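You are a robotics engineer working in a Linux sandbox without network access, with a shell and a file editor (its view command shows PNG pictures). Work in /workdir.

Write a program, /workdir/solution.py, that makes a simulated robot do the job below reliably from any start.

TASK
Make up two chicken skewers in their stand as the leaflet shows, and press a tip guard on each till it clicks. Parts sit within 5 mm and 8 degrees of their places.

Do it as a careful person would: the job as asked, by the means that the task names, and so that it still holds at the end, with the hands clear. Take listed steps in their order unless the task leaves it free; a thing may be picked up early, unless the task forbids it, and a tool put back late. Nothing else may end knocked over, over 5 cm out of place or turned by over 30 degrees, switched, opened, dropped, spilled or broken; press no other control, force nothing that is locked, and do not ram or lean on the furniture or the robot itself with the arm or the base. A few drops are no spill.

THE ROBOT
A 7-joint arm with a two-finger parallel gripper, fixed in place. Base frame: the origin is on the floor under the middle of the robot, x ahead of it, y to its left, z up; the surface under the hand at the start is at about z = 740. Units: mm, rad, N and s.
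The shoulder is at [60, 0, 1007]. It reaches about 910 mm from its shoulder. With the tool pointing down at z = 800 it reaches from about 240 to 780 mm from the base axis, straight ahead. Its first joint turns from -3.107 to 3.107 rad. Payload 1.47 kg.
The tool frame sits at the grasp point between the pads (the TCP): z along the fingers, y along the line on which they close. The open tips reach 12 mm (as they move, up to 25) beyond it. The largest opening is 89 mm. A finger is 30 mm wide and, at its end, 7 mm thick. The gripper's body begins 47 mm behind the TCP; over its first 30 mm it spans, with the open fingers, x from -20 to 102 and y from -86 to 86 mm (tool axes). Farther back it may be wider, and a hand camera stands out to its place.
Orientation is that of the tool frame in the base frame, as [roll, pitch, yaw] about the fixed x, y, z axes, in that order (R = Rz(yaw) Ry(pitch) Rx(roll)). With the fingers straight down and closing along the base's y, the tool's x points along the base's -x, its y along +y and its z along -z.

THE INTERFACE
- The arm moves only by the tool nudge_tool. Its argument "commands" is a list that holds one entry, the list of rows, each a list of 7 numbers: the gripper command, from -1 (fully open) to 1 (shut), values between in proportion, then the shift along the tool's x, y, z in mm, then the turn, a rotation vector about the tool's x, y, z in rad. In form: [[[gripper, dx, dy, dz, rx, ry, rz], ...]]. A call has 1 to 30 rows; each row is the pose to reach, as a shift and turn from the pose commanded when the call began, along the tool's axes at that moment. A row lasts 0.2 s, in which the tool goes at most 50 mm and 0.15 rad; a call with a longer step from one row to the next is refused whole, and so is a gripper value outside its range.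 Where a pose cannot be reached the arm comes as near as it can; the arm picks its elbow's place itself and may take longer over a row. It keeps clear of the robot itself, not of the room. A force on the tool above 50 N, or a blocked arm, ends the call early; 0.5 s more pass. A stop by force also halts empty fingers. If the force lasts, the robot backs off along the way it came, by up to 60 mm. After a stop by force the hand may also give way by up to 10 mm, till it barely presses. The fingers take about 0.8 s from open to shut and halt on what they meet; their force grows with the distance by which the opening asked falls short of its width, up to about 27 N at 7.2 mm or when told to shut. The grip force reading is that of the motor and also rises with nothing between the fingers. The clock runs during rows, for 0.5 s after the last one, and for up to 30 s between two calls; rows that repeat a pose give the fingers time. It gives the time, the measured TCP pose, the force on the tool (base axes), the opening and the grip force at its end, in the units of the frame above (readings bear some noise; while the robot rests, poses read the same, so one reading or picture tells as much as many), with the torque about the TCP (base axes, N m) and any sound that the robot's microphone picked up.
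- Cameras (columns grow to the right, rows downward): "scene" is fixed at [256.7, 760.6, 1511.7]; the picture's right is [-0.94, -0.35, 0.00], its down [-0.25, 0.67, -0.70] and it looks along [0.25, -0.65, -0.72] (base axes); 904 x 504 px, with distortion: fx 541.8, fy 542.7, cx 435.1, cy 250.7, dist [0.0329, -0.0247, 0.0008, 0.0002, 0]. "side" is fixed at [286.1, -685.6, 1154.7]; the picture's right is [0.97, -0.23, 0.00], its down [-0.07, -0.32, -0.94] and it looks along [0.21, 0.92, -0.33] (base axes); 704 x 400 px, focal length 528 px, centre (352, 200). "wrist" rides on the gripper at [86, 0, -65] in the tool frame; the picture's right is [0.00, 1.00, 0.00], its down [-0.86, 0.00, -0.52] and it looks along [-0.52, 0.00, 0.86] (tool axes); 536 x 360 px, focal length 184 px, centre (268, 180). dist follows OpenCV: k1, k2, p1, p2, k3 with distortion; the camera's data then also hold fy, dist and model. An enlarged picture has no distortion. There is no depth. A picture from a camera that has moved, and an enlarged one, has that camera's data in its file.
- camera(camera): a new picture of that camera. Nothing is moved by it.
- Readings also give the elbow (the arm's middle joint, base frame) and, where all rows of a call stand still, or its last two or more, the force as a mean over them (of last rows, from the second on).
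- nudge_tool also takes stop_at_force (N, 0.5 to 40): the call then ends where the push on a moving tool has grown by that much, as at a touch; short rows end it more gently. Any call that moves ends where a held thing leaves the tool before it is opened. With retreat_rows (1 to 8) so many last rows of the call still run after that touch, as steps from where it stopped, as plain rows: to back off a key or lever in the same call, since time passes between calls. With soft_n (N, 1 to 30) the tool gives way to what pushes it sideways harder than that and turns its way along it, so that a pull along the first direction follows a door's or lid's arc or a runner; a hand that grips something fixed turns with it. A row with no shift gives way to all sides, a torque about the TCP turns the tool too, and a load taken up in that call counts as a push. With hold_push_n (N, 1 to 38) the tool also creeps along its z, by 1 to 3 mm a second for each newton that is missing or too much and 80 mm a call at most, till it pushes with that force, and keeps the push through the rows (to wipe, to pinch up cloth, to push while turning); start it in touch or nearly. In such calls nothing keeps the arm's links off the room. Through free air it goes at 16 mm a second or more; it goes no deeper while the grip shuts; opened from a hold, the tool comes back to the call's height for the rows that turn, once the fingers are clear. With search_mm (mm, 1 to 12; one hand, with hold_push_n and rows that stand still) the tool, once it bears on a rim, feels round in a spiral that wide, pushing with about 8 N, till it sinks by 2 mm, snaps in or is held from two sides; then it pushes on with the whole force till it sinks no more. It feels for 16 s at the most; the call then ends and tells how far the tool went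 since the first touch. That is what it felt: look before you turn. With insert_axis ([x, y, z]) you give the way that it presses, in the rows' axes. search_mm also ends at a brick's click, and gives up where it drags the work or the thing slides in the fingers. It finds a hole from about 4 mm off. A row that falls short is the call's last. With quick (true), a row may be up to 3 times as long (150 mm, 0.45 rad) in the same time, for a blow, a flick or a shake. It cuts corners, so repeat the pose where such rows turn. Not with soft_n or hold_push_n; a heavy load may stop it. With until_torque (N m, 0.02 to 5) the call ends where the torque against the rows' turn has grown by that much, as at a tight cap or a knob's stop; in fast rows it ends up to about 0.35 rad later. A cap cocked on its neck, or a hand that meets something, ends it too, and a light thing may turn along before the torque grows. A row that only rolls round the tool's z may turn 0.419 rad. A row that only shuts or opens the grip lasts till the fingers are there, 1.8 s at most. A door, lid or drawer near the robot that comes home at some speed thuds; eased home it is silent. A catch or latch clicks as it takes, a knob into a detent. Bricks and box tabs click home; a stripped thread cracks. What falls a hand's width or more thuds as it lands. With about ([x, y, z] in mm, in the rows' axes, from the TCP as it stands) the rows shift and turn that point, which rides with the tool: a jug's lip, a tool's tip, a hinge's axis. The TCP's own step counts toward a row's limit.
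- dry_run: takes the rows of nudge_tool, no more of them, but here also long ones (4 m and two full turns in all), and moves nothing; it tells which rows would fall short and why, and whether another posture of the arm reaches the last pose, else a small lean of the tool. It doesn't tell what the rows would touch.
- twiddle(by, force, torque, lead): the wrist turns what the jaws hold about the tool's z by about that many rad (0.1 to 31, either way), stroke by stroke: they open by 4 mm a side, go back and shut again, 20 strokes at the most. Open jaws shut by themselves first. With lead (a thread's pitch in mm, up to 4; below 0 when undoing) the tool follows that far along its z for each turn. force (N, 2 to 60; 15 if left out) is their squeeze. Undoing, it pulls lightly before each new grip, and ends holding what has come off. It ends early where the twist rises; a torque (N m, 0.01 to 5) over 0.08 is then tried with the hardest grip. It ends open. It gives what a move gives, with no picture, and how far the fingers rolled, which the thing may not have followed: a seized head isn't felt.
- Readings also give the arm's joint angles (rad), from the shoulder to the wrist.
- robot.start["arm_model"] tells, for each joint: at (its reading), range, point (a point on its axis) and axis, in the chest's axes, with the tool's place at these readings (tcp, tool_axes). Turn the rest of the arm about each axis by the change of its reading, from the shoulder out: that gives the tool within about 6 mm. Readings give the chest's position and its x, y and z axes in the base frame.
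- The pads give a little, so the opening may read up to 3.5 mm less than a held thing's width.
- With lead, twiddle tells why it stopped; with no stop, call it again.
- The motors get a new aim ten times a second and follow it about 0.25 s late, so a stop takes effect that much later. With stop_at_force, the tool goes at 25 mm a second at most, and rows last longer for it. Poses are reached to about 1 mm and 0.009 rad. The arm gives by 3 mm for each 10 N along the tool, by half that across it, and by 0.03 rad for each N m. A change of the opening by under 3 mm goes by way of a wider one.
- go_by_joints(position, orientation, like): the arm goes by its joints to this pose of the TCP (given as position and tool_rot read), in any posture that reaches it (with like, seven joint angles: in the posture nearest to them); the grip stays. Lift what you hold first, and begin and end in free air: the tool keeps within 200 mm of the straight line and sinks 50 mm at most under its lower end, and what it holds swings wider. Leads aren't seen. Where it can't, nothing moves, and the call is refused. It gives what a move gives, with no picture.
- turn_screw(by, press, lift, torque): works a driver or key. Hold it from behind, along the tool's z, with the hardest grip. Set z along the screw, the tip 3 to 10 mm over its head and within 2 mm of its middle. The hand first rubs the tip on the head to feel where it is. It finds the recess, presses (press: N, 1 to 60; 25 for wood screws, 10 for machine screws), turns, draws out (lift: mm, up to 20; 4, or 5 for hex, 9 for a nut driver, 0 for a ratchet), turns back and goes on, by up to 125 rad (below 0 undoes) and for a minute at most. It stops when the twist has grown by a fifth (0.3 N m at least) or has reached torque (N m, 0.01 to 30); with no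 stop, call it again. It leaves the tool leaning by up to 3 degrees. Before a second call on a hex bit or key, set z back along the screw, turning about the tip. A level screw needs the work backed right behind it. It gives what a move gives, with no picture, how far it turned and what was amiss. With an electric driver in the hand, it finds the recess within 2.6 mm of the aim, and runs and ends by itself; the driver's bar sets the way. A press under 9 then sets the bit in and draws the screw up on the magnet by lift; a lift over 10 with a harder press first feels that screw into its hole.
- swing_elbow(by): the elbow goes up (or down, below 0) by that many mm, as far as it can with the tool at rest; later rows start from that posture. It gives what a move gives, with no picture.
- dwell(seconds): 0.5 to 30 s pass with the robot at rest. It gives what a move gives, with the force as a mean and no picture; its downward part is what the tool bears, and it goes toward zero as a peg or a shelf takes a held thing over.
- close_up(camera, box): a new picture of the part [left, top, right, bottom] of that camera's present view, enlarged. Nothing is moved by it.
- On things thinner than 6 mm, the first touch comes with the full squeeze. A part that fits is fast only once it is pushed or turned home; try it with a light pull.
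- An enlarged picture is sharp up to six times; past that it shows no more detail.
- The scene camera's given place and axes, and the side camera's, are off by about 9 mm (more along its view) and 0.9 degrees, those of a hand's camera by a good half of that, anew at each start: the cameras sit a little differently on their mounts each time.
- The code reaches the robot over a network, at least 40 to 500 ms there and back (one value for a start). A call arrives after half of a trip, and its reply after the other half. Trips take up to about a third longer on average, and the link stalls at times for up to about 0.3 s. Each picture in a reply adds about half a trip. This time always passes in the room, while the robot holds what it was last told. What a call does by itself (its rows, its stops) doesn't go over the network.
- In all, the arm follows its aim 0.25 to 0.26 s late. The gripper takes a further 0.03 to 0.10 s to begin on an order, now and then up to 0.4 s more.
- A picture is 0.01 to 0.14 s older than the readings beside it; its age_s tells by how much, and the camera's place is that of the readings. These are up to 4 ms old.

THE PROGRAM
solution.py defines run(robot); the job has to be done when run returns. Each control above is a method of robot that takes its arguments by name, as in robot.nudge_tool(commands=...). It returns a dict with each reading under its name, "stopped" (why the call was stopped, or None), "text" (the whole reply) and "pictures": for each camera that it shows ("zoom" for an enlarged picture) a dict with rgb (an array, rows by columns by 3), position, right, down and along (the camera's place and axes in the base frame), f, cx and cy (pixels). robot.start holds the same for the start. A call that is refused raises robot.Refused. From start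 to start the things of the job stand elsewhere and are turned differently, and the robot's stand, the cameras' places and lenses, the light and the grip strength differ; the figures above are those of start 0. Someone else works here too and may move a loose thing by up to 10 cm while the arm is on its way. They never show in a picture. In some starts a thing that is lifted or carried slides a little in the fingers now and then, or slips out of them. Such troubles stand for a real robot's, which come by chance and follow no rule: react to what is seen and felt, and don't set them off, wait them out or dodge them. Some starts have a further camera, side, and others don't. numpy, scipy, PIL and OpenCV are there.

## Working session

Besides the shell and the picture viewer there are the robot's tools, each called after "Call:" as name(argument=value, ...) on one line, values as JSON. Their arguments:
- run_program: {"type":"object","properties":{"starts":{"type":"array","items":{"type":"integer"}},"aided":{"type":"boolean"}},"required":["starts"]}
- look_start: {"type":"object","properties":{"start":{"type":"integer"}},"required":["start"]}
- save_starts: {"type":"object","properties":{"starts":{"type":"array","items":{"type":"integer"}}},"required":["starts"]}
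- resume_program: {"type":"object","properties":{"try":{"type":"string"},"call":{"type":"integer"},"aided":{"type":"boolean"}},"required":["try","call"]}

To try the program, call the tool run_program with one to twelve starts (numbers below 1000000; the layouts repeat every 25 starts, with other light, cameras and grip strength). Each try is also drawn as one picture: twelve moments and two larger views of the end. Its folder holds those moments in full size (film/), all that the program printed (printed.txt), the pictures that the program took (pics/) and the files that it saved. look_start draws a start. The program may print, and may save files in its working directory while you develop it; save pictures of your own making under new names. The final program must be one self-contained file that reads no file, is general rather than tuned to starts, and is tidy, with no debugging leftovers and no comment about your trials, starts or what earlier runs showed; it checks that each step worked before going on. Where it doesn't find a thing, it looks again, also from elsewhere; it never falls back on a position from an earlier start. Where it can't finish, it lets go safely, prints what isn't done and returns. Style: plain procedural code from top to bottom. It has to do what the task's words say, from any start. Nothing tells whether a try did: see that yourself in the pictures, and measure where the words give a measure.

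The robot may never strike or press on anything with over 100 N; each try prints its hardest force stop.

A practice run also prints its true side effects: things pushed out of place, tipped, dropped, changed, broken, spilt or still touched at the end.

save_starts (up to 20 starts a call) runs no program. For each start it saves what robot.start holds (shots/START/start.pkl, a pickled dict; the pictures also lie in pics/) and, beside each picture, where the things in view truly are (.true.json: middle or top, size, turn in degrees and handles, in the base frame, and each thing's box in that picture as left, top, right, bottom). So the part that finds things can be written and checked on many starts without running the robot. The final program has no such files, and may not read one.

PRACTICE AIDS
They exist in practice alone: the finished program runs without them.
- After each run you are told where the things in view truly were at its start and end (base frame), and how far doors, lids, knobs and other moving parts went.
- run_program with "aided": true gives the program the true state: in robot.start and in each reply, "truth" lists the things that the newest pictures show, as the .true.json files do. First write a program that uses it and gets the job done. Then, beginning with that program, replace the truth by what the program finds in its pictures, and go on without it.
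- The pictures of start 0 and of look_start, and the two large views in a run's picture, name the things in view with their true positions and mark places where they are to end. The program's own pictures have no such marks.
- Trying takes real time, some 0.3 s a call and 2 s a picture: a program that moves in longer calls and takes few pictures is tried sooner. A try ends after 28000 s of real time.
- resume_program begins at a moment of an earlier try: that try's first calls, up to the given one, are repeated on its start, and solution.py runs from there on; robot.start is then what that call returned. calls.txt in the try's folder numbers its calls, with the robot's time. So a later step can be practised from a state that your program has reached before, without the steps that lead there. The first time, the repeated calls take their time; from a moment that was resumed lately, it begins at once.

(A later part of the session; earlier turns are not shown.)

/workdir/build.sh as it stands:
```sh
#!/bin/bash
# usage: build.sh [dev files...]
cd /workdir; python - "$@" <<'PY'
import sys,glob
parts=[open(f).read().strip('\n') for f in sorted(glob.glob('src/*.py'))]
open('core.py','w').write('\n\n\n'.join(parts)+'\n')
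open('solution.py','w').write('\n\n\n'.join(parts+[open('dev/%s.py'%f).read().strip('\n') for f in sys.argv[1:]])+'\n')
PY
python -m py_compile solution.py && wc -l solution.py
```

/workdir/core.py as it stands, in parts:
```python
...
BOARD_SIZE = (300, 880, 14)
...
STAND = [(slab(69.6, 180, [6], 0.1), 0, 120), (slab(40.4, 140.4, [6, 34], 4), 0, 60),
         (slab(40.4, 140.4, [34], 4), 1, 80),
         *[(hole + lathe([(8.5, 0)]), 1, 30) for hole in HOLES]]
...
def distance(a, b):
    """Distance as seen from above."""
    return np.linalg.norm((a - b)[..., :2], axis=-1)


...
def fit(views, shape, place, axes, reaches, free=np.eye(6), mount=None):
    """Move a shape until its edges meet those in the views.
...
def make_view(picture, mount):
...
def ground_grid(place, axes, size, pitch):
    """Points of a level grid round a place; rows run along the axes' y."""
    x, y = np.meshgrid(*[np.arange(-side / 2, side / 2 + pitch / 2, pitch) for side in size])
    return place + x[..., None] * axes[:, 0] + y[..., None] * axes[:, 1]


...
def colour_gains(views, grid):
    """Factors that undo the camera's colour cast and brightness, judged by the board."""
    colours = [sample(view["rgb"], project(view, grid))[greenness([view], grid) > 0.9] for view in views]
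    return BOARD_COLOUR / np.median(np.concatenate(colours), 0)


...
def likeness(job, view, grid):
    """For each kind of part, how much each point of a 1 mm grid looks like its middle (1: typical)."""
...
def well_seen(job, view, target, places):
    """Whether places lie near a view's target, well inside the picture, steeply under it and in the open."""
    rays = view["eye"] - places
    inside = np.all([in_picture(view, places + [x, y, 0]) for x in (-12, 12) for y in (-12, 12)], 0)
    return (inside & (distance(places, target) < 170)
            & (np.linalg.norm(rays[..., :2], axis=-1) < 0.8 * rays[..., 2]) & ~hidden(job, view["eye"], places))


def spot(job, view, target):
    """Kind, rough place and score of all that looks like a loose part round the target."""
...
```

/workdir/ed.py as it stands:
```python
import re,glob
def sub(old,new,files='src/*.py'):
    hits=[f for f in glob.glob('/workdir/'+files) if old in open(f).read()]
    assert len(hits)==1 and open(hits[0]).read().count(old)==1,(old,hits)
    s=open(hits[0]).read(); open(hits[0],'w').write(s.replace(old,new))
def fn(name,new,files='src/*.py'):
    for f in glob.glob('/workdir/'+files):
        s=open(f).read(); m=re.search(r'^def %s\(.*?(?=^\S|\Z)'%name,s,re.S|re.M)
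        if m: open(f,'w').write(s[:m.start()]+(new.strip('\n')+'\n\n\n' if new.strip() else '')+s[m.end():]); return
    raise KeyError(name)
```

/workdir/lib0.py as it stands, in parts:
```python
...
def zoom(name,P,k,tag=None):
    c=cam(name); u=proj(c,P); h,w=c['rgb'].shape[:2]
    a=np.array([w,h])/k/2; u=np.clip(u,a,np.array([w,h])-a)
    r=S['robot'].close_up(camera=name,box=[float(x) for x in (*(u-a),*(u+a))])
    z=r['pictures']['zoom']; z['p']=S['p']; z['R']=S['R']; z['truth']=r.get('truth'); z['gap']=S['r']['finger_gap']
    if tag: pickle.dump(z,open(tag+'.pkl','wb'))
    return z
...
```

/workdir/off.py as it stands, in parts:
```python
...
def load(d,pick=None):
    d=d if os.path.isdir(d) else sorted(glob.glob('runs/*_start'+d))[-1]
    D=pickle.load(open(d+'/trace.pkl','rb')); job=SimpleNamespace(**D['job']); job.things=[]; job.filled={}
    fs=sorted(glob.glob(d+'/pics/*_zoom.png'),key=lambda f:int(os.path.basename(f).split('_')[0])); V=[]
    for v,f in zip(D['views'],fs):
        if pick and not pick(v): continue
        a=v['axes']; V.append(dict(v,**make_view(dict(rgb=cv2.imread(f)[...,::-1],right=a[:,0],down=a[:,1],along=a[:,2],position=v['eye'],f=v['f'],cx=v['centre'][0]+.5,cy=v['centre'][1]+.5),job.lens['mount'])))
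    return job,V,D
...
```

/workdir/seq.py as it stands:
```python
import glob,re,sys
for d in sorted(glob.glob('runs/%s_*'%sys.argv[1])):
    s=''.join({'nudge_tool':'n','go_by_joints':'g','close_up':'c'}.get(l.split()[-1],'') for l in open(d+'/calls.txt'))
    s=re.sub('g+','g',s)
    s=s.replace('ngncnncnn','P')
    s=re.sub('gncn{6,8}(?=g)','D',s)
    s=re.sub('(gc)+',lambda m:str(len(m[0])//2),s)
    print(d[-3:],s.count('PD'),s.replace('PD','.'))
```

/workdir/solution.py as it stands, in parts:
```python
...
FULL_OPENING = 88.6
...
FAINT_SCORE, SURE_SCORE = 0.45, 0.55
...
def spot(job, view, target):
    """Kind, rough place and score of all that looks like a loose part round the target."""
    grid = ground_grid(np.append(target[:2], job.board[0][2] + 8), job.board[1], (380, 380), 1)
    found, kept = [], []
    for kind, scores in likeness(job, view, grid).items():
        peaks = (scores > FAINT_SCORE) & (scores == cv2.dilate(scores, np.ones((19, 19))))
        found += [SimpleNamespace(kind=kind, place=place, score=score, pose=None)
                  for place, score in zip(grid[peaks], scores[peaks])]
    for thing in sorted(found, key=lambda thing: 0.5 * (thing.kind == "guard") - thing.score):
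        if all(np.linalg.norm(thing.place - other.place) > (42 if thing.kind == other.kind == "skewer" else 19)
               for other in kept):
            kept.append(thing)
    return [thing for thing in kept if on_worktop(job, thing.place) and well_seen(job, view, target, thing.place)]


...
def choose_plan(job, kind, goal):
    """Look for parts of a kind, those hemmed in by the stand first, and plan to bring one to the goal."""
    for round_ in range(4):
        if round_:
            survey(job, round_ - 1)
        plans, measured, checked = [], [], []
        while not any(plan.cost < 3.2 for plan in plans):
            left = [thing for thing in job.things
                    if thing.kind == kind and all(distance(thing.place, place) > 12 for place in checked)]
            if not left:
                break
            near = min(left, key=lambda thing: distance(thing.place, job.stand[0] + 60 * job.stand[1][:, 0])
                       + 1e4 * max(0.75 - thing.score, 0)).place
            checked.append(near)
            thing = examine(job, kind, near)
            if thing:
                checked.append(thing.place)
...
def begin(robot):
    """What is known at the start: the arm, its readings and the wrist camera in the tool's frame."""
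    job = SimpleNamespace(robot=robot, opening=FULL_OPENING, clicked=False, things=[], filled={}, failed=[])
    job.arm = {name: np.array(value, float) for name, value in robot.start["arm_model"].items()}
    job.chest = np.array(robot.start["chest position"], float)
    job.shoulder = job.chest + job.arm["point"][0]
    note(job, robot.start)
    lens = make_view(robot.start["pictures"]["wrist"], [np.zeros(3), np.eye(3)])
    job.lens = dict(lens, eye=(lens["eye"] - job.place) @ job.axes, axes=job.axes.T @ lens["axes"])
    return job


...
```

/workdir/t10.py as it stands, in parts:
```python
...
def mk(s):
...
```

View /workdir/v/a.png

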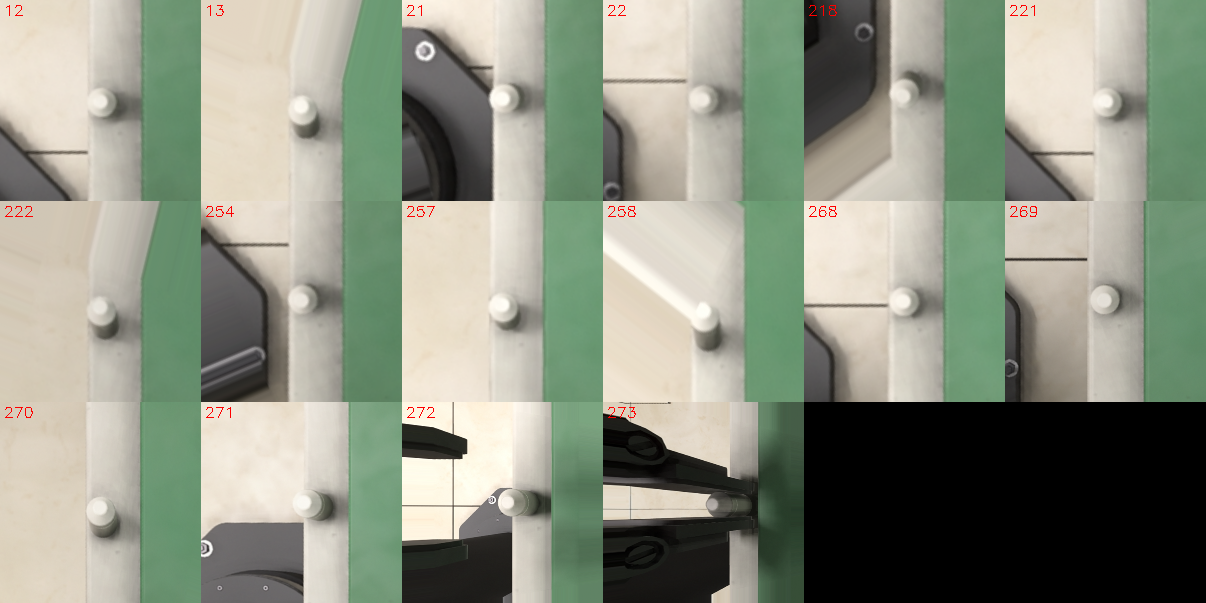

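```bash
cd /workdir && cat > t53.py <<'E'
from t10 import *
import json,glob,core
for d in sorted(glob.glob('runs/037_*')+glob.glob('runs/04[23]_*'))[int(sys.argv[1])::2]:
    s=int(d[-3:]); job=mk(s%25); G=[t.true[0] for t in job.things if t.kind=='guard' and t.true[0][2]<756]
    if not G: continue
    mount=job.lens['mount']; V=[]
    for f in sorted(glob.glob(d+'/pics/*zoom.png'))[:22]:
        j=json.load(open(f[:-4]+'.json')); j['rgb']=cv2.imread(f)[...,::-1].copy(); V.append(make_view(j,mount))
    job.gains=colour_gains(V[:3],ground_grid(*job.board,BOARD_SIZE[:2],10))
    fit(V[3:8],STAND,*job.stand,[10,10,8,6,4,3,2,1.5,1,1],np.eye(6)[[0,1,2,5]],mount)
    out=[]
    for g in G:
        for v in V[9:21]:
            if well_seen(job,v,g,g):
                out.append('%.2f'%likeness(job,v,ground_grid(np.append(g[:2],762),job.board[1],(100,100),1))['guard'][38:63,38:63].max())
    core.FAINT_SCORE=.33; C=[]
    for v in V[9:21]:
        ray=v['axes']@np.append((np.array([268,180])-v['centre'])/v['f'],1); t=v['eye']+ray*(762-v['eye'][2])/ray[2]
        for c in spot(job,v,t):
            if c.kind=='guard' and all(distance(c.place,o.place)>19 for o in C): C.append(c)
    print(s,*out,' candidates >.45/.41/.37/.33:',[sum(c.score>x for c in C).item() for x in (.45,.41,.37,.33)],flush=True)
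E
export OMP_NUM_THREADS=1; (python t53.py 0 & python t53.py 1; wait) | sort
```

```text
203 0.60 0.69  candidates >.45/.41/.37/.33: [14, 30, 51, 86]
204 0.60 0.61  candidates >.45/.41/.37/.33: [8, 20, 39, 75]
205 0.65 0.52  candidates >.45/.41/.37/.33: [9, 20, 44, 85]
206 0.50 0.60  candidates >.45/.41/.37/.33: [7, 27, 43, 74]
208 0.47 0.43 0.62  candidates >.45/.41/.37/.33: [10, 22, 44, 74]
209 0.54 0.61  candidates >.45/.41/.37/.33: [6, 20, 43, 79]
210 0.66 0.49  candidates >.45/.41/.37/.33: [10, 23, 36, 76]
213 0.81 0.62  candidates >.45/.41/.37/.33: [10, 21, 46, 92]
214 0.74  candidates >.45/.41/.37/.33: [9, 17, 41, 81]
215 0.66 0.73  candidates >.45/.41/.37/.33: [10, 26, 49, 91]
216 0.79 0.68  candidates >.45/.41/.37/.33: [9, 20, 39, 72]
220 0.74 0.70  candidates >.45/.41/.37/.33: [9, 24, 36, 85]
221 0.50 0.54  candidates >.45/.41/.37/.33: [7, 19, 44, 79]
228 0.66 0.75  candidates >.45/.41/.37/.33: [9, 24, 49, 82]
229 0.62 0.61  candidates >.45/.41/.37/.33: [6, 17, 42, 86]
230 0.63 0.53 0.60  candidates >.45/.41/.37/.33: [9, 23, 51, 85]
231 0.49 0.63  candidates >.45/.41/.37/.33: [7, 21, 35, 64]
233 0.44 0.43 0.61  candidates >.45/.41/.37/.33: [7, 28, 45, 81]
234 0.56 0.56  candidates >.45/.41/.37/.33: [12, 24, 51, 84]
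235 0.75 0.50 0.58  candidates >.45/.41/.37/.33: [8, 21, 50, 93]
```

```bash
cd /workdir && python - <<'E'
from ed import *
sub('''peaks = (scores > FAINT_SCORE) &''','''peaks = (scores > job.least_score) &''')
sub('''    """Look for parts of a kind, those hemmed in by the stand first, and plan to bring one to the goal."""
    for round_ in range(4):
        if round_:
''','''    """Look for parts of a kind, those hemmed in by the stand first, and plan to bring one to the goal.

    While none is found, the worktop is surveyed again from other places, at last for fainter traces too.
    """
    for round_ in range(5):
        job.least_score = FAINT_SCORE - 0.04 * max(round_ - 2, 0)
        if round_:
''')
sub('''    job = SimpleNamespace(robot=robot, opening=FULL_OPENING, clicked=False, things=[], filled={}, failed=[])
''','''    job = SimpleNamespace(robot=robot, opening=FULL_OPENING, least_score=FAINT_SCORE, clicked=False,
                          things=[], filled={}, failed=[])
''')
E
./build.sh && cp solution.py final_v3.py && diff final_v2.py final_v3.py; awk 'length>120' solution.py | wc -l
```

```text
1207 solution.py
631c631
<         peaks = (scores > FAINT_SCORE) & (scores == cv2.dilate(scores, np.ones((19, 19))))
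---
>         peaks = (scores > job.least_score) & (scores == cv2.dilate(scores, np.ones((19, 19))))
943,944c943,948
<     """Look for parts of a kind, those hemmed in by the stand first, and plan to bring one to the goal."""
<     for round_ in range(4):
---
>     """Look for parts of a kind, those hemmed in by the stand first, and plan to bring one to the goal.
> 
>     While none is found, the worktop is surveyed again from other places, at last for fainter traces too.
>     """
>     for round_ in range(5):
>         job.least_score = FAINT_SCORE - 0.04 * max(round_ - 2, 0)
1171c1175,1176
<     job = SimpleNamespace(robot=robot, opening=FULL_OPENING, clicked=False, things=[], filled={}, failed=[])
---
>     job = SimpleNamespace(robot=robot, opening=FULL_OPENING, least_score=FAINT_SCORE, clicked=False,
>                           things=[], filled={}, failed=[])
0
```

Call:
run_program(starts=[250,258,259,271,256,252,268,266,255,264], aided=false)

```text
start 250: the program ran to its end; ended at 901 s after 513 calls; force stops 0; side effects: none; picture: runs/045_start250/film.png
truly, at the start (base frame, mm): steel skewer middle [541.0, -130.0, 771.0], turned -90.0 degrees; chicken cube middle [564.0, 347.0, 770.0], turned -4.0 degrees; green pepper ring middle [670.0, 3.0, 763.0], turned 124.0 degrees; chicken cube middle [424.0, 258.0, 766.0], turned 75.0 degrees; cherry tomato middle [504.0, 162.0, 766.0], turned 161.0 degrees; chicken cube middle [438.0, 361.0, 766.0], turned -101.0 degrees; steel skewer middle [541.0, -190.0, 771.0], turned -90.0 degrees; chicken cube middle [474.0, 264.0, 766.0], turned -25.0 degrees; green pepper ring middle [682.0, 246.0, 763.0], turned 70.0 degrees; chicken cube middle [433.0, 463.0, 766.0], turned 85.0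 degrees; cherry tomato middle [437.0, 97.0, 766.0], turned 51.0 degrees; chicken cube middle [410.0, 408.0, 766.0], turned 85.0 degrees; tip guard middle [407.0, 10.0, 763.0], turned -17.0 degrees; tip guard middle [447.0, 30.0, 763.0], turned -78.0 degrees; steel vegetable tray middle [580.0, -10.0, 760.0], turned -90.0 degrees; skewer stand middle [570.0, 190.0, 771.0], turned -90.0 degrees
truly, at the end (base frame, mm): steel skewer middle [570.0, 235.0, 857.0], turned 30.0 degrees; chicken cube middle [570.0, 235.0, 831.0], turned 0.0 degrees; green pepper ring middle [569.0, 145.0, 852.0], turned -118.0 degrees; chicken cube middle [571.0, 145.0, 831.0], turned -144.0 degrees; cherry tomato middle [570.0, 236.0, 897.0], turned 118.0 degrees; chicken cube middle [570.0, 146.0, 873.0], turned -5.0 degrees; steel skewer middle [570.0, 145.0, 857.0], turned -11.0 degrees; chicken cube middle [571.0, 236.0, 873.0], turned -40.0 degrees; green pepper ring middle [570.0, 236.0, 852.0], turned -81.0 degrees; chicken cube middle [570.0, 146.0, 922.0], turned 45.0 degrees; cherry tomato middle [571.0, 146.0, 897.0], turned 36.0 degrees; chicken cube middle [570.0, 235.0, 922.0], turned 9.0 degrees; tip guard middle [570.0, 145.0, 951.0], turned 28.0 degrees; tip guard middle [570.0, 235.0, 951.0], turned -34.0 degrees; skewer stand middle [570.0, 190.0, 771.0], turned -90.0 degrees; long green board middle [550.0, 190.0, 756.0], turned -90.0 degrees
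Both skewers are made up and both tip guards have clicked.

start 258: the program ran to its end; ended at 1203 s after 707 calls; force stops 0; side effects: none; picture: runs/045_start258/film.png
truly, at the start (base frame, mm): steel skewer middle [510.0, 255.0, 771.0], turned -45.0 degrees; chicken cube middle [410.0, 553.0, 766.0], turned 168.0 degrees; green pepper ring middle [268.0, 424.0, 763.0], turned 133.0 degrees; chicken cube middle [278.0, 617.0, 766.0], turned -137.0 degrees; cherry tomato middle [501.0, 478.0, 766.0], turned -46.0 degrees; chicken cube middle [8.0, 597.0, 766.0], turned 169.0 degrees; steel skewer middle [552.0, 213.0, 771.0], turned -45.0 degrees; chicken cube middle [90.0, 521.0, 766.0], turned -28.0 degrees; green pepper ring middle [378.0, 306.0, 763.0], turned -151.0 degrees; chicken cube middle [92.0, 737.0, 770.0], turned -52.0 degrees; cherry tomato middle [247.0, 347.0, 766.0], turned 60.0 degrees; chicken cube middle [136.0, 499.0, 766.0], turned -65.0 degrees; tip guard middle [380.0, 157.0, 749.0], turned 129.0 degrees; tip guard middle [175.0, 479.0, 763.0], turned -137.0 degrees; skewer stand middle [304.0, 502.0, 771.0], turned -45.0 degrees; long green board middle [290.0, 488.0, 756.0], turned -45.0 degrees
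truly, at the end (base frame, mm): steel skewer middle [273.0, 534.0, 857.0], turned -85.0 degrees; chicken cube middle [272.0, 534.0, 831.0], turned -44.0 degrees; green pepper ring middle [272.0, 534.0, 852.0], turned -5.0 degrees; chicken cube middle [272.0, 533.0, 873.0], turned 5.0 degrees; cherry tomato middle [336.0, 470.0, 897.0], turned -46.0 degrees; chicken cube middle [336.0, 471.0, 922.0], turned 90.0 degrees; steel skewer middle [336.0, 471.0, 857.0], turned 75.0 degrees; chicken cube middle [335.0, 470.0, 873.0], turned 40.0 degrees; green pepper ring middle [335.0, 471.0, 852.0], turned -52.0 degrees; chicken cube middle [271.0, 534.0, 922.0], turned 55.0 degrees; cherry tomato middle [272.0, 534.0, 897.0], turned -69.0 degrees; chicken cube middle [337.0, 470.0, 831.0], turned -10.0 degrees; tip guard middle [336.0, 471.0, 951.0], turned -127.0 degrees; tip guard middle [272.0, 534.0, 951.0], turned 133.0 degrees; skewer stand middle [304.0, 502.0, 771.0], turned -45.0 degrees; long green board middle [290.0, 488.0, 756.0], turned -45.0 degrees
Both skewers are made up and both tip guards have clicked.

start 259: the program ran to its end; ended at 811 s after 527 calls; force stops 0; side effects: none; picture: runs/045_start259/film.png
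truly, at the start (base frame, mm): steel skewer middle [441.0, -80.0, 771.0], turned -90.0 degrees; chicken cube middle [576.0, 293.0, 766.0], turned 81.0 degrees; green pepper ring middle [449.0, -198.0, 763.0], turned -137.0 degrees; chicken cube middle [372.0, 81.0, 766.0], turned 150.0 degrees; cherry tomato middle [367.0, 2.0, 766.0], turned -155.0 degrees; chicken cube middle [397.0, 319.0, 766.0], turned -67.0 degrees; steel skewer middle [441.0, -140.0, 771.0], turned -90.0 degrees; chicken cube middle [383.0, 246.0, 766.0], turned 154.0 degrees; green pepper ring middle [350.0, 176.0, 763.0], turned -148.0 degrees; chicken cube middle [328.0, 565.0, 766.0], turned -40.0 degrees; cherry tomato middle [398.0, 176.0, 766.0], turned 179.0 degrees; chicken cube middle [307.0, 459.0, 766.0], turned -130.0 degrees; tip guard middle [284.0, -13.0, 749.0], turned 45.0 degrees; tip guard middle [328.0, 218.0, 763.0], turned 153.0 degrees; steel vegetable tray middle [480.0, 40.0, 760.0], turned -90.0 degrees; skewer stand middle [470.0, 240.0, 771.0], turned -90.0 degrees
truly, at the end (base frame, mm): steel skewer middle [470.0, 285.0, 857.0], turned 31.0 degrees; chicken cube middle [469.0, 285.0, 831.0], turned -89.0 degrees; green pepper ring middle [470.0, 194.0, 852.0], turned -107.0 degrees; chicken cube middle [470.0, 195.0, 873.0], turned -5.0 degrees; cherry tomato middle [470.0, 196.0, 897.0], turned -65.0 degrees; chicken cube middle [470.0, 285.0, 873.0], turned -40.0 degrees; steel skewer middle [470.0, 195.0, 857.0], turned -5.0 degrees; chicken cube middle [470.0, 195.0, 831.0], turned -56.0 degrees; green pepper ring middle [469.0, 285.0, 852.0], turned 168.0 degrees; chicken cube middle [469.0, 285.0, 922.0], turned 10.0 degrees; cherry tomato middle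 [470.0, 286.0, 897.0], turned -93.0 degrees; chicken cube middle [470.0, 195.0, 922.0], turned 45.0 degrees; tip guard middle [470.0, 195.0, 951.0], turned 165.0 degrees; tip guard middle [470.0, 285.0, 951.0], turned -12.0 degrees; skewer stand middle [470.0, 240.0, 771.0], turned -90.0 degrees; long green board middle [450.0, 240.0, 756.0], turned -90.0 degrees
Both skewers are made up and both tip guards have clicked.

start 271: the program ran to its end; ended at 959 s after 511 calls; force stops 0; side effects: none; picture: runs/045_start271/film.png
truly, at the start (base frame, mm): steel skewer middle [441.0, -80.0, 771.0], turned -90.0 degrees; chicken cube middle [546.0, 260.0, 766.0], turned 131.0 degrees; green pepper ring middle [361.0, -10.0, 763.0], turned -10.0 degrees; chicken cube middle [372.0, 348.0, 766.0], turned -103.0 degrees; cherry tomato middle [326.0, 198.0, 766.0], turned -106.0 degrees; chicken cube middle [320.0, 395.0, 766.0], turned -39.0 degrees; steel skewer middle [441.0, -140.0, 771.0], turned -90.0 degrees; chicken cube middle [339.0, 250.0, 766.0], turned 178.0 degrees; green pepper ring middle [572.0, 94.0, 763.0], turned 85.0 degrees; chicken cube middle [561.0, 311.0, 766.0], turned -73.0 degrees; cherry tomato middle [380.0, 107.0, 766.0], turned 0.0 degrees; chicken cube middle [326.0, 473.0, 766.0], turned -156.0 degrees; tip guard middle [545.0, 199.0, 763.0], turned 110.0 degrees; tip guard middle [281.0, 234.0, 749.0], turned -110.0 degrees; skewer stand middle [470.0, 240.0, 771.0], turned -90.0 degrees; long green board middle [450.0, 240.0, 756.0], turned -90.0 degrees
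truly, at the end (base frame, mm): steel skewer middle [470.0, 285.0, 857.0], turned 32.0 degrees; chicken cube middle [470.0, 286.0, 831.0], turned -90.0 degrees; green pepper ring middle [471.0, 196.0, 852.0], turned -83.0 degrees; chicken cube middle [471.0, 285.0, 873.0], turned -40.0 degrees; cherry tomato middle [471.0, 196.0, 897.0], turned -180.0 degrees; chicken cube middle [470.0, 285.0, 922.0], turned 10.0 degrees; steel skewer middle [470.0, 196.0, 857.0], turned -6.0 degrees; chicken cube middle [470.0, 196.0, 873.0], turned -5.0 degrees; green pepper ring middle [469.0, 286.0, 852.0], turned -155.0 degrees; chicken cube middle [471.0, 195.0, 831.0], turned -55.0 degrees; cherry tomato middle [470.0, 286.0, 897.0], turned -61.0 degrees; chicken cube middle [470.0, 196.0, 922.0], turned 44.0 degrees; tip guard middle [470.0, 285.0, 951.0], turned 64.0 degrees; tip guard middle [470.0, 196.0, 951.0], turned 10.0 degrees; skewer stand middle [470.0, 240.0, 771.0], turned -90.0 degrees; long green board middle [450.0, 240.0, 756.0], turned -90.0 degrees
Both skewers are made up and both tip guards have clicked.

start 256: the program ran to its end; ended at 909 s after 542 calls; force stops 0; side effects: none; picture: runs/045_start256/film.png
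truly, at the start (base frame, mm): steel skewer middle [441.0, -230.0, 771.0], turned -90.0 degrees; chicken cube middle [382.0, 128.0, 766.0], turned 161.0 degrees; green pepper ring middle [374.0, 24.0, 763.0], turned 69.0 degrees; chicken cube middle [306.0, 342.0, 766.0], turned 151.0 degrees; cherry tomato middle [570.0, -230.0, 766.0], turned 112.0 degrees; chicken cube middle [569.0, 113.0, 766.0], turned -57.0 degrees; steel skewer middle [441.0, -290.0, 771.0], turned -90.0 degrees; chicken cube middle [495.0, 209.0, 766.0], turned 179.0 degrees; green pepper ring middle [388.0, -113.0, 763.0], turned -79.0 degrees; chicken cube middle [394.0, 210.0, 766.0], turned 90.0 degrees; cherry tomato middle [570.0, -110.0, 767.0], turned 104.0 degrees; chicken cube middle [318.0, 283.0, 766.0], turned -44.0 degrees; tip guard middle [302.0, -196.0, 763.0], turned -103.0 degrees; tip guard middle [285.0, -137.0, 749.0], turned -55.0 degrees; steel vegetable tray middle [480.0, -110.0, 760.0], turned -90.0 degrees
truly, at the end (base frame, mm): steel skewer middle [470.0, 135.0, 857.0], turned 31.0 degrees; chicken cube middle [469.0, 135.0, 873.0], turned -40.0 degrees; green pepper ring middle [470.0, 134.0, 852.0], turned -98.0 degrees; chicken cube middle [470.0, 44.0, 922.0], turned 45.0 degrees; cherry tomato middle [470.0, 44.0, 897.0], turned -96.0 degrees; chicken cube middle [471.0, 134.0, 831.0], turned -90.0 degrees; steel skewer middle [470.0, 45.0, 857.0], turned -7.0 degrees; chicken cube middle [470.0, 45.0, 831.0], turned -55.0 degrees; green pepper ring middle [470.0, 45.0, 852.0], turned 12.0 degrees; chicken cube middle [471.0, 45.0, 873.0], turned -5.0 degrees; cherry tomato middle [470.0, 134.0, 897.0], turned 46.0 degrees; chicken cube middle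 [470.0, 135.0, 922.0], turned 10.0 degrees; tip guard middle [470.0, 135.0, 951.0], turned -178.0 degrees; tip guard middle [470.0, 45.0, 951.0], turned 35.0 degrees; steel vegetable tray middle [480.0, -110.0, 760.0], turned -90.0 degrees; skewer stand middle [470.0, 90.0, 771.0], turned -90.0 degrees
Both skewers are made up and both tip guards have clicked.

start 252: the program ran to its end; ended at 768 s after 505 calls; force stops 0; side effects: none; picture: runs/045_start252/film.png
truly, at the start (base frame, mm): steel skewer middle [441.0, -30.0, 771.0], turned -90.0 degrees; chicken cube middle [450.0, 452.0, 770.0], turned 171.0 degrees; green pepper ring middle [307.0, 155.0, 763.0], turned -40.0 degrees; chicken cube middle [542.0, 246.0, 766.0], turned -118.0 degrees; cherry tomato middle [313.0, 233.0, 766.0], turned 86.0 degrees; chicken cube middle [335.0, 366.0, 766.0], turned -34.0 degrees; steel skewer middle [441.0, -90.0, 771.0], turned -90.0 degrees; chicken cube middle [558.0, 357.0, 766.0], turned -53.0 degrees; green pepper ring middle [583.0, 94.0, 763.0], turned -137.0 degrees; chicken cube middle [334.0, 441.0, 766.0], turned 24.0 degrees; cherry tomato middle [368.0, 311.0, 766.0], turned -84.0 degrees; chicken cube middle [302.0, 517.0, 766.0], turned -151.0 degrees; tip guard middle [410.0, 285.0, 763.0], turned 9.0 degrees; tip guard middle [561.0, 193.0, 763.0], turned -107.0 degrees; steel meat tray middle [450.0, 540.0, 760.0], turned -90.0 degrees; skewer stand middle [470.0, 290.0, 771.0], turned -90.0 degrees
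truly, at the end (base frame, mm): steel skewer middle [470.0, 335.0, 857.0], turned 31.0 degrees; chicken cube middle [470.0, 336.0, 873.0], turned -130.0 degrees; green pepper ring middle [470.0, 246.0, 852.0], turned -38.0 degrees; chicken cube middle [471.0, 337.0, 831.0], turned -90.0 degrees; cherry tomato middle [471.0, 245.0, 897.0], turned -61.0 degrees; chicken cube middle [471.0, 244.0, 873.0], turned -5.0 degrees; steel skewer middle [470.0, 245.0, 857.0], turned -5.0 degrees; chicken cube middle [470.0, 246.0, 831.0], turned -54.0 degrees; green pepper ring middle [470.0, 334.0, 852.0], turned 142.0 degrees; chicken cube middle [469.0, 335.0, 922.0], turned 10.0 degrees; cherry tomato middle [470.0, 335.0, 897.0], turned 66.0 degrees; chicken cube middle [471.0, 245.0, 922.0], turned 45.0 degrees; tip guard middle [470.0, 245.0, 951.0], turned 130.0 degrees; tip guard middle [470.0, 335.0, 951.0], turned 147.0 degrees; steel vegetable tray middle [480.0, 90.0, 760.0], turned -90.0 degrees; skewer stand middle [470.0, 290.0, 771.0], turned -90.0 degrees
Both skewers are made up and both tip guards have clicked.

start 268: the program ran to its end; ended at 1008 s after 539 calls; force stops 0; side effects: none; picture: runs/045_start268/film.png
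truly, at the start (base frame, mm): steel skewer middle [397.0, -439.0, 771.0], turned -135.0 degrees; chicken cube middle [732.0, -65.0, 770.0], turned -160.0 degrees; green pepper ring middle [389.0, -359.0, 763.0], turned 156.0 degrees; chicken cube middle [492.0, -167.0, 766.0], turned -171.0 degrees; cherry tomato middle [278.0, -482.0, 766.0], turned -43.0 degrees; chicken cube middle [757.0, -263.0, 766.0], turned 147.0 degrees; steel skewer middle [354.0, -482.0, 771.0], turned -135.0 degrees; chicken cube middle [671.0, 6.0, 766.0], turned -122.0 degrees; green pepper ring middle [387.0, -228.0, 754.0], turned 41.0 degrees; chicken cube middle [878.0, -21.0, 770.0], turned -142.0 degrees; cherry tomato middle [552.0, -206.0, 766.0], turned 134.0 degrees; chicken cube middle [646.0, -88.0, 766.0], turned 1.0 degrees; tip guard middle [617.0, -443.0, 763.0], turned 105.0 degrees; tip guard middle [339.0, -308.0, 763.0], turned -171.0 degrees
truly, at the end (base frame, mm): steel skewer middle [675.0, -202.0, 857.0], turned 174.0 degrees; chicken cube middle [613.0, -265.0, 831.0], turned -100.0 degrees; green pepper ring middle [611.0, -266.0, 852.0], turned -143.0 degrees; chicken cube middle [611.0, -265.0, 873.0], turned -50.0 degrees; cherry tomato middle [611.0, -265.0, 897.0], turned -119.0 degrees; chicken cube middle [675.0, -203.0, 873.0], turned 6.0 degrees; steel skewer middle [612.0, -265.0, 857.0], turned -39.0 degrees; chicken cube middle [675.0, -202.0, 922.0], turned -35.0 degrees; green pepper ring middle [676.0, -202.0, 852.0], turned -145.0 degrees; chicken cube middle [611.0, -266.0, 922.0], turned -180.0 degrees; cherry tomato middle [675.0, -203.0, 897.0], turned 74.0 degrees; chicken cube middle [675.0, -201.0, 831.0], turned -44.0 degrees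; tip guard middle [675.0, -202.0, 951.0], turned 179.0 degrees; tip guard middle [612.0, -265.0, 951.0], turned -51.0 degrees; skewer stand middle [643.0, -233.0, 771.0], turned -135.0 degrees; long green board middle [629.0, -219.0, 756.0], turned -135.0 degrees
Both skewers are made up and both tip guards have clicked.

start 266: the program ran to its end; ended at 826 s after 513 calls; force stops 0; side effects: none; picture: runs/045_start266/film.png
truly, at the start (base frame, mm): steel skewer middle [441.0, -230.0, 771.0], turned -90.0 degrees; chicken cube middle [372.0, 6.0, 766.0], turned -136.0 degrees; green pepper ring middle [393.0, 73.0, 763.0], turned 172.0 degrees; chicken cube middle [283.0, 152.0, 758.0], turned 80.0 degrees; cherry tomato middle [463.0, -86.0, 770.0], turned -82.0 degrees; chicken cube middle [486.0, 340.0, 770.0], turned -2.0 degrees; steel skewer middle [441.0, -290.0, 771.0], turned -90.0 degrees; chicken cube middle [318.0, 101.0, 766.0], turned -173.0 degrees; green pepper ring middle [281.0, -260.0, 752.0], turned 89.0 degrees; chicken cube middle [450.0, 254.0, 770.0], turned -177.0 degrees; cherry tomato middle [322.0, 206.0, 766.0], turned 68.0 degrees; chicken cube middle [320.0, 430.0, 766.0], turned -50.0 degrees; tip guard middle [316.0, -299.0, 763.0], turned -6.0 degrees; tip guard middle [446.0, -365.0, 749.0], turned 16.0 degrees; steel vegetable tray middle [480.0, -110.0, 760.0], turned -90.0 degrees; skewer stand middle [470.0, 90.0, 771.0], turned -90.0 degrees
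truly, at the end (base frame, mm): steel skewer middle [470.0, 135.0, 857.0], turned 31.0 degrees; chicken cube middle [471.0, 135.0, 831.0], turned -90.0 degrees; green pepper ring middle [470.0, 135.0, 852.0], turned 113.0 degrees; chicken cube middle [470.0, 136.0, 922.0], turned 11.0 degrees; cherry tomato middle [469.0, 135.0, 897.0], turned 51.0 degrees; chicken cube middle [470.0, 136.0, 873.0], turned -40.0 degrees; steel skewer middle [470.0, 45.0, 857.0], turned -10.0 degrees; chicken cube middle [471.0, 46.0, 831.0], turned -55.0 degrees; green pepper ring middle [470.0, 46.0, 852.0], turned -67.0 degrees; chicken cube middle [470.0, 46.0, 873.0], turned -5.0 degrees; cherry tomato middle [471.0, 46.0, 897.0], turned -96.0 degrees; chicken cube middle [470.0, 46.0, 922.0], turned 45.0 degrees; tip guard middle [470.0, 135.0, 951.0], turned -50.0 degrees; tip guard middle [470.0, 45.0, 951.0], turned 17.0 degrees; steel vegetable tray middle [480.0, -110.0, 760.0], turned -90.0 degrees; skewer stand middle [470.0, 90.0, 771.0], turned -90.0 degrees
Both skewers are made up and both tip guards have clicked.

start 255: the program ran to its end; ended at 1029 s after 567 calls; force stops 0; side effects: none; picture: runs/045_start255/film.png
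truly, at the start (base frame, mm): steel skewer middle [591.0, -80.0, 771.0], turned -90.0 degrees; chicken cube middle [711.0, 201.0, 766.0], turned 158.0 degrees; green pepper ring middle [528.0, -217.0, 749.0], turned 64.0 degrees; chicken cube middle [551.0, 353.0, 766.0], turned -71.0 degrees; cherry tomato middle [508.0, 85.0, 766.0], turned 10.0 degrees; chicken cube middle [484.0, 411.0, 766.0], turned 35.0 degrees; steel skewer middle [591.0, -140.0, 771.0], turned -90.0 degrees; chicken cube middle [700.0, 336.0, 766.0], turned 47.0 degrees; green pepper ring middle [494.0, 191.0, 763.0], turned -61.0 degrees; chicken cube middle [467.0, 499.0, 766.0], turned 107.0 degrees; cherry tomato middle [501.0, 302.0, 766.0], turned 125.0 degrees; chicken cube middle [475.0, 596.0, 766.0], turned -50.0 degrees; tip guard middle [428.0, -49.0, 749.0], turned 146.0 degrees; tip guard middle [471.0, -21.0, 763.0], turned -22.0 degrees; long green board middle [600.0, 240.0, 756.0], turned -90.0 degrees
truly, at the end (base frame, mm): steel skewer middle [620.0, 285.0, 857.0], turned -30.0 degrees; chicken cube middle [620.0, 286.0, 922.0], turned 10.0 degrees; green pepper ring middle [621.0, 196.0, 852.0], turned 96.0 degrees; chicken cube middle [620.0, 285.0, 873.0], turned -40.0 degrees; cherry tomato middle [621.0, 195.0, 897.0], turned 70.0 degrees; chicken cube middle [621.0, 194.0, 831.0], turned 126.0 degrees; steel skewer middle [620.0, 195.0, 857.0], turned -7.0 degrees; chicken cube middle [619.0, 285.0, 831.0], turned -90.0 degrees; green pepper ring middle [620.0, 286.0, 852.0], turned 143.0 degrees; chicken cube middle [621.0, 194.0, 873.0], turned -5.0 degrees; cherry tomato middle [621.0, 285.0, 897.0], turned -175.0 degrees; chicken cube middle [621.0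, 195.0, 922.0], turned 45.0 degrees; tip guard middle [620.0, 195.0, 951.0], turned -94.0 degrees; tip guard middle [620.0, 285.0, 951.0], turned 39.0 degrees; steel vegetable tray middle [630.0, 40.0, 760.0], turned -90.0 degrees; skewer stand middle [620.0, 240.0, 771.0], turned -90.0 degrees
Both skewers are made up and both tip guards have clicked.

start 264: the program ran to its end; ended at 998 s after 526 calls; force stops 0; side effects: none; picture: runs/045_start264/film.png
truly, at the start (base frame, mm): steel skewer middle [474.0, 291.0, 771.0], turned -45.0 degrees; chicken cube middle [166.0, 600.0, 766.0], turned -142.0 degrees; green pepper ring middle [291.0, 339.0, 763.0], turned -165.0 degrees; chicken cube middle [288.0, 428.0, 766.0], turned 39.0 degrees; cherry tomato middle [277.0, 656.0, 766.0], turned -172.0 degrees; chicken cube middle [-11.0, 610.0, 766.0], turned -143.0 degrees; steel skewer middle [517.0, 248.0, 771.0], turned -45.0 degrees; chicken cube middle [72.0, 557.0, 766.0], turned -49.0 degrees; green pepper ring middle [289.0, 258.0, 749.0], turned -66.0 degrees; chicken cube middle [151.0, 528.0, 766.0], turned 86.0 degrees; cherry tomato middle [562.0, 212.0, 766.0], turned 11.0 degrees; chicken cube middle [311.0, 611.0, 766.0], turned 48.0 degrees; tip guard middle [512.0, 127.0, 749.0], turned -86.0 degrees; tip guard middle [368.0, 565.0, 763.0], turned -25.0 degrees; skewer stand middle [269.0, 537.0, 771.0], turned -45.0 degrees; long green board middle [255.0, 523.0, 756.0], turned -45.0 degrees
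truly, at the end (base frame, mm): steel skewer middle [237.0, 569.0, 857.0], turned 2.0 degrees; chicken cube middle [236.0, 569.0, 873.0], turned -85.0 degrees; green pepper ring middle [300.0, 505.0, 852.0], turned -58.0 degrees; chicken cube middle [300.0, 505.0, 831.0], turned 79.0 degrees; cherry tomato middle [238.0, 569.0, 897.0], turned 52.0 degrees; chicken cube middle [302.0, 505.0, 922.0], turned 90.0 degrees; steel skewer middle [301.0, 505.0, 857.0], turned -69.0 degrees; chicken cube middle [236.0, 569.0, 922.0], turned 55.0 degrees; green pepper ring middle [237.0, 569.0, 852.0], turned -141.0 degrees; chicken cube middle [301.0, 506.0, 873.0], turned 40.0 degrees; cherry tomato middle [301.0, 505.0, 897.0], turned -78.0 degrees; chicken cube middle [237.0, 570.0, 831.0], turned -45.0 degrees; tip guard middle [301.0, 505.0, 951.0], turned 110.0 degrees; tip guard middle [237.0, 569.0, 951.0], turned -115.0 degrees; steel vegetable tray middle [417.0, 403.0, 760.0], turned -45.0 degrees; skewer stand middle [269.0, 537.0, 771.0], turned -45.0 degrees
Both skewers are made up and both tip guards have clicked.
```

```bash
cd /workdir && python seq.py 045; cmp solution.py final_v3.py && cmp solution.py runs/045_start264/solution.py && echo same; grep -n -i -E "truth|open\(|pickle|debug" solution.py
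```

```text
250 14 28.10.7.11.7.7.7.7.7.7.7.7.7.7.3n
252 14 28.10.7.7.7.7.7.7.7.7.7.7.7.7.3n
255 14 27.10.7Pgnnnnn5Pgnnnnn9.11.7.7.7.7.7.7.7.6.7.6.3n
256 14 29.10.7.7.7.7.7.7.7.7.7.7.7.23.3n
258 14 28.10Pn25.7.11.7.7.7.7.7P26.7Pgnnnnn5.6.7.7.25.3n
259 14 29.10.7.7.7.7.7.7.7.7.7.7.7.17.3n
264 14 28.10.7.11.7.7.7.7.7.7.7.7.7.11.3n
266 14 29.10.7.7.7.7.7.7.7.7.7.7.7.7.3n
268 13 27Pgnncnnnnnn10.6Pn7.10.7.7.6.7.7.6.7.5.6.6.3n
271 14 29.10.7.7.7.7.7.7.7.7.7.7.7.9.3n
same
```

View /workdir/runs/045_start258/film.png

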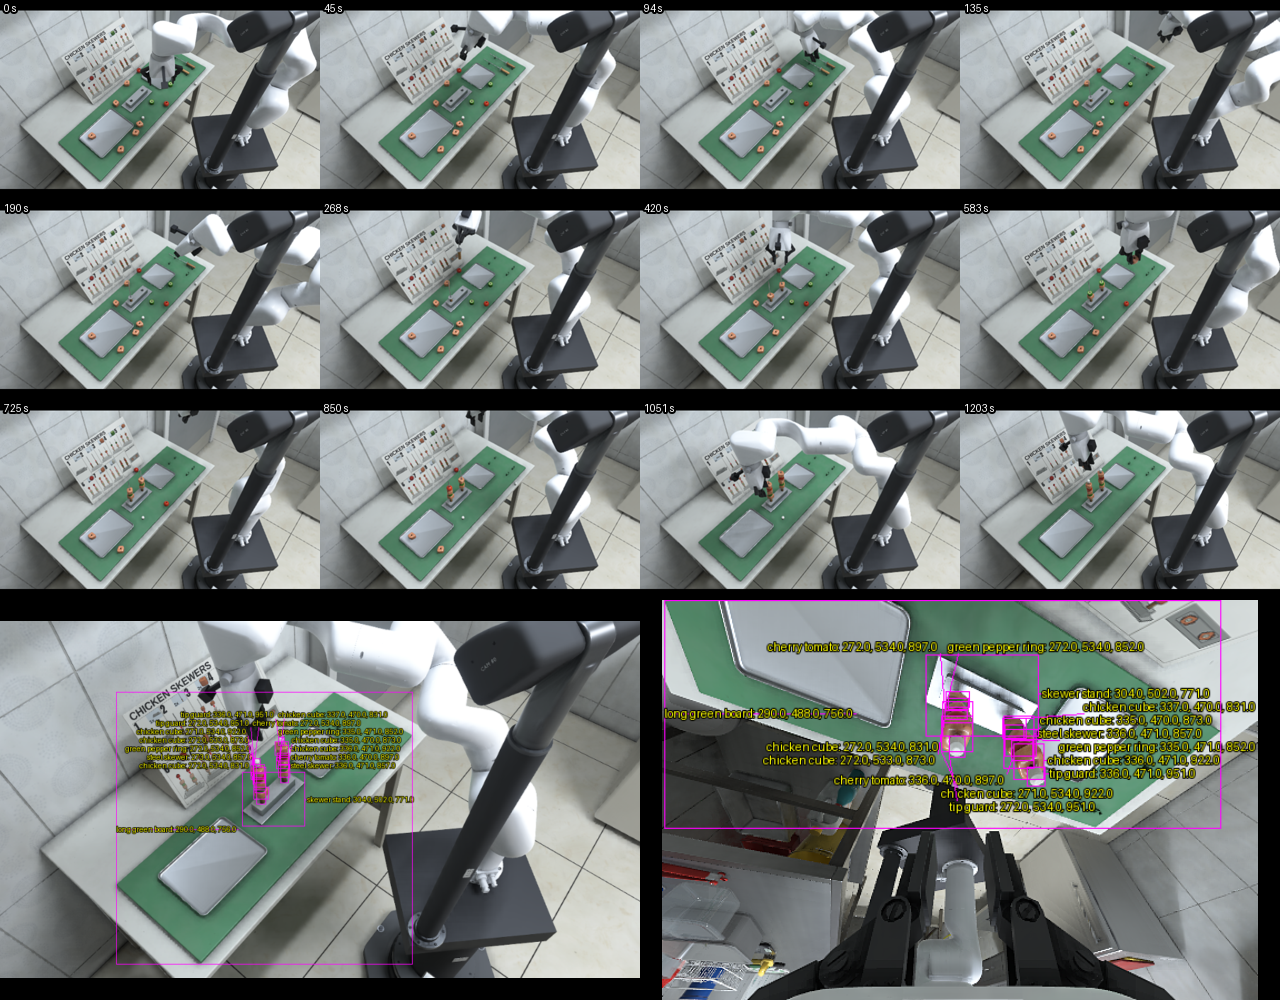

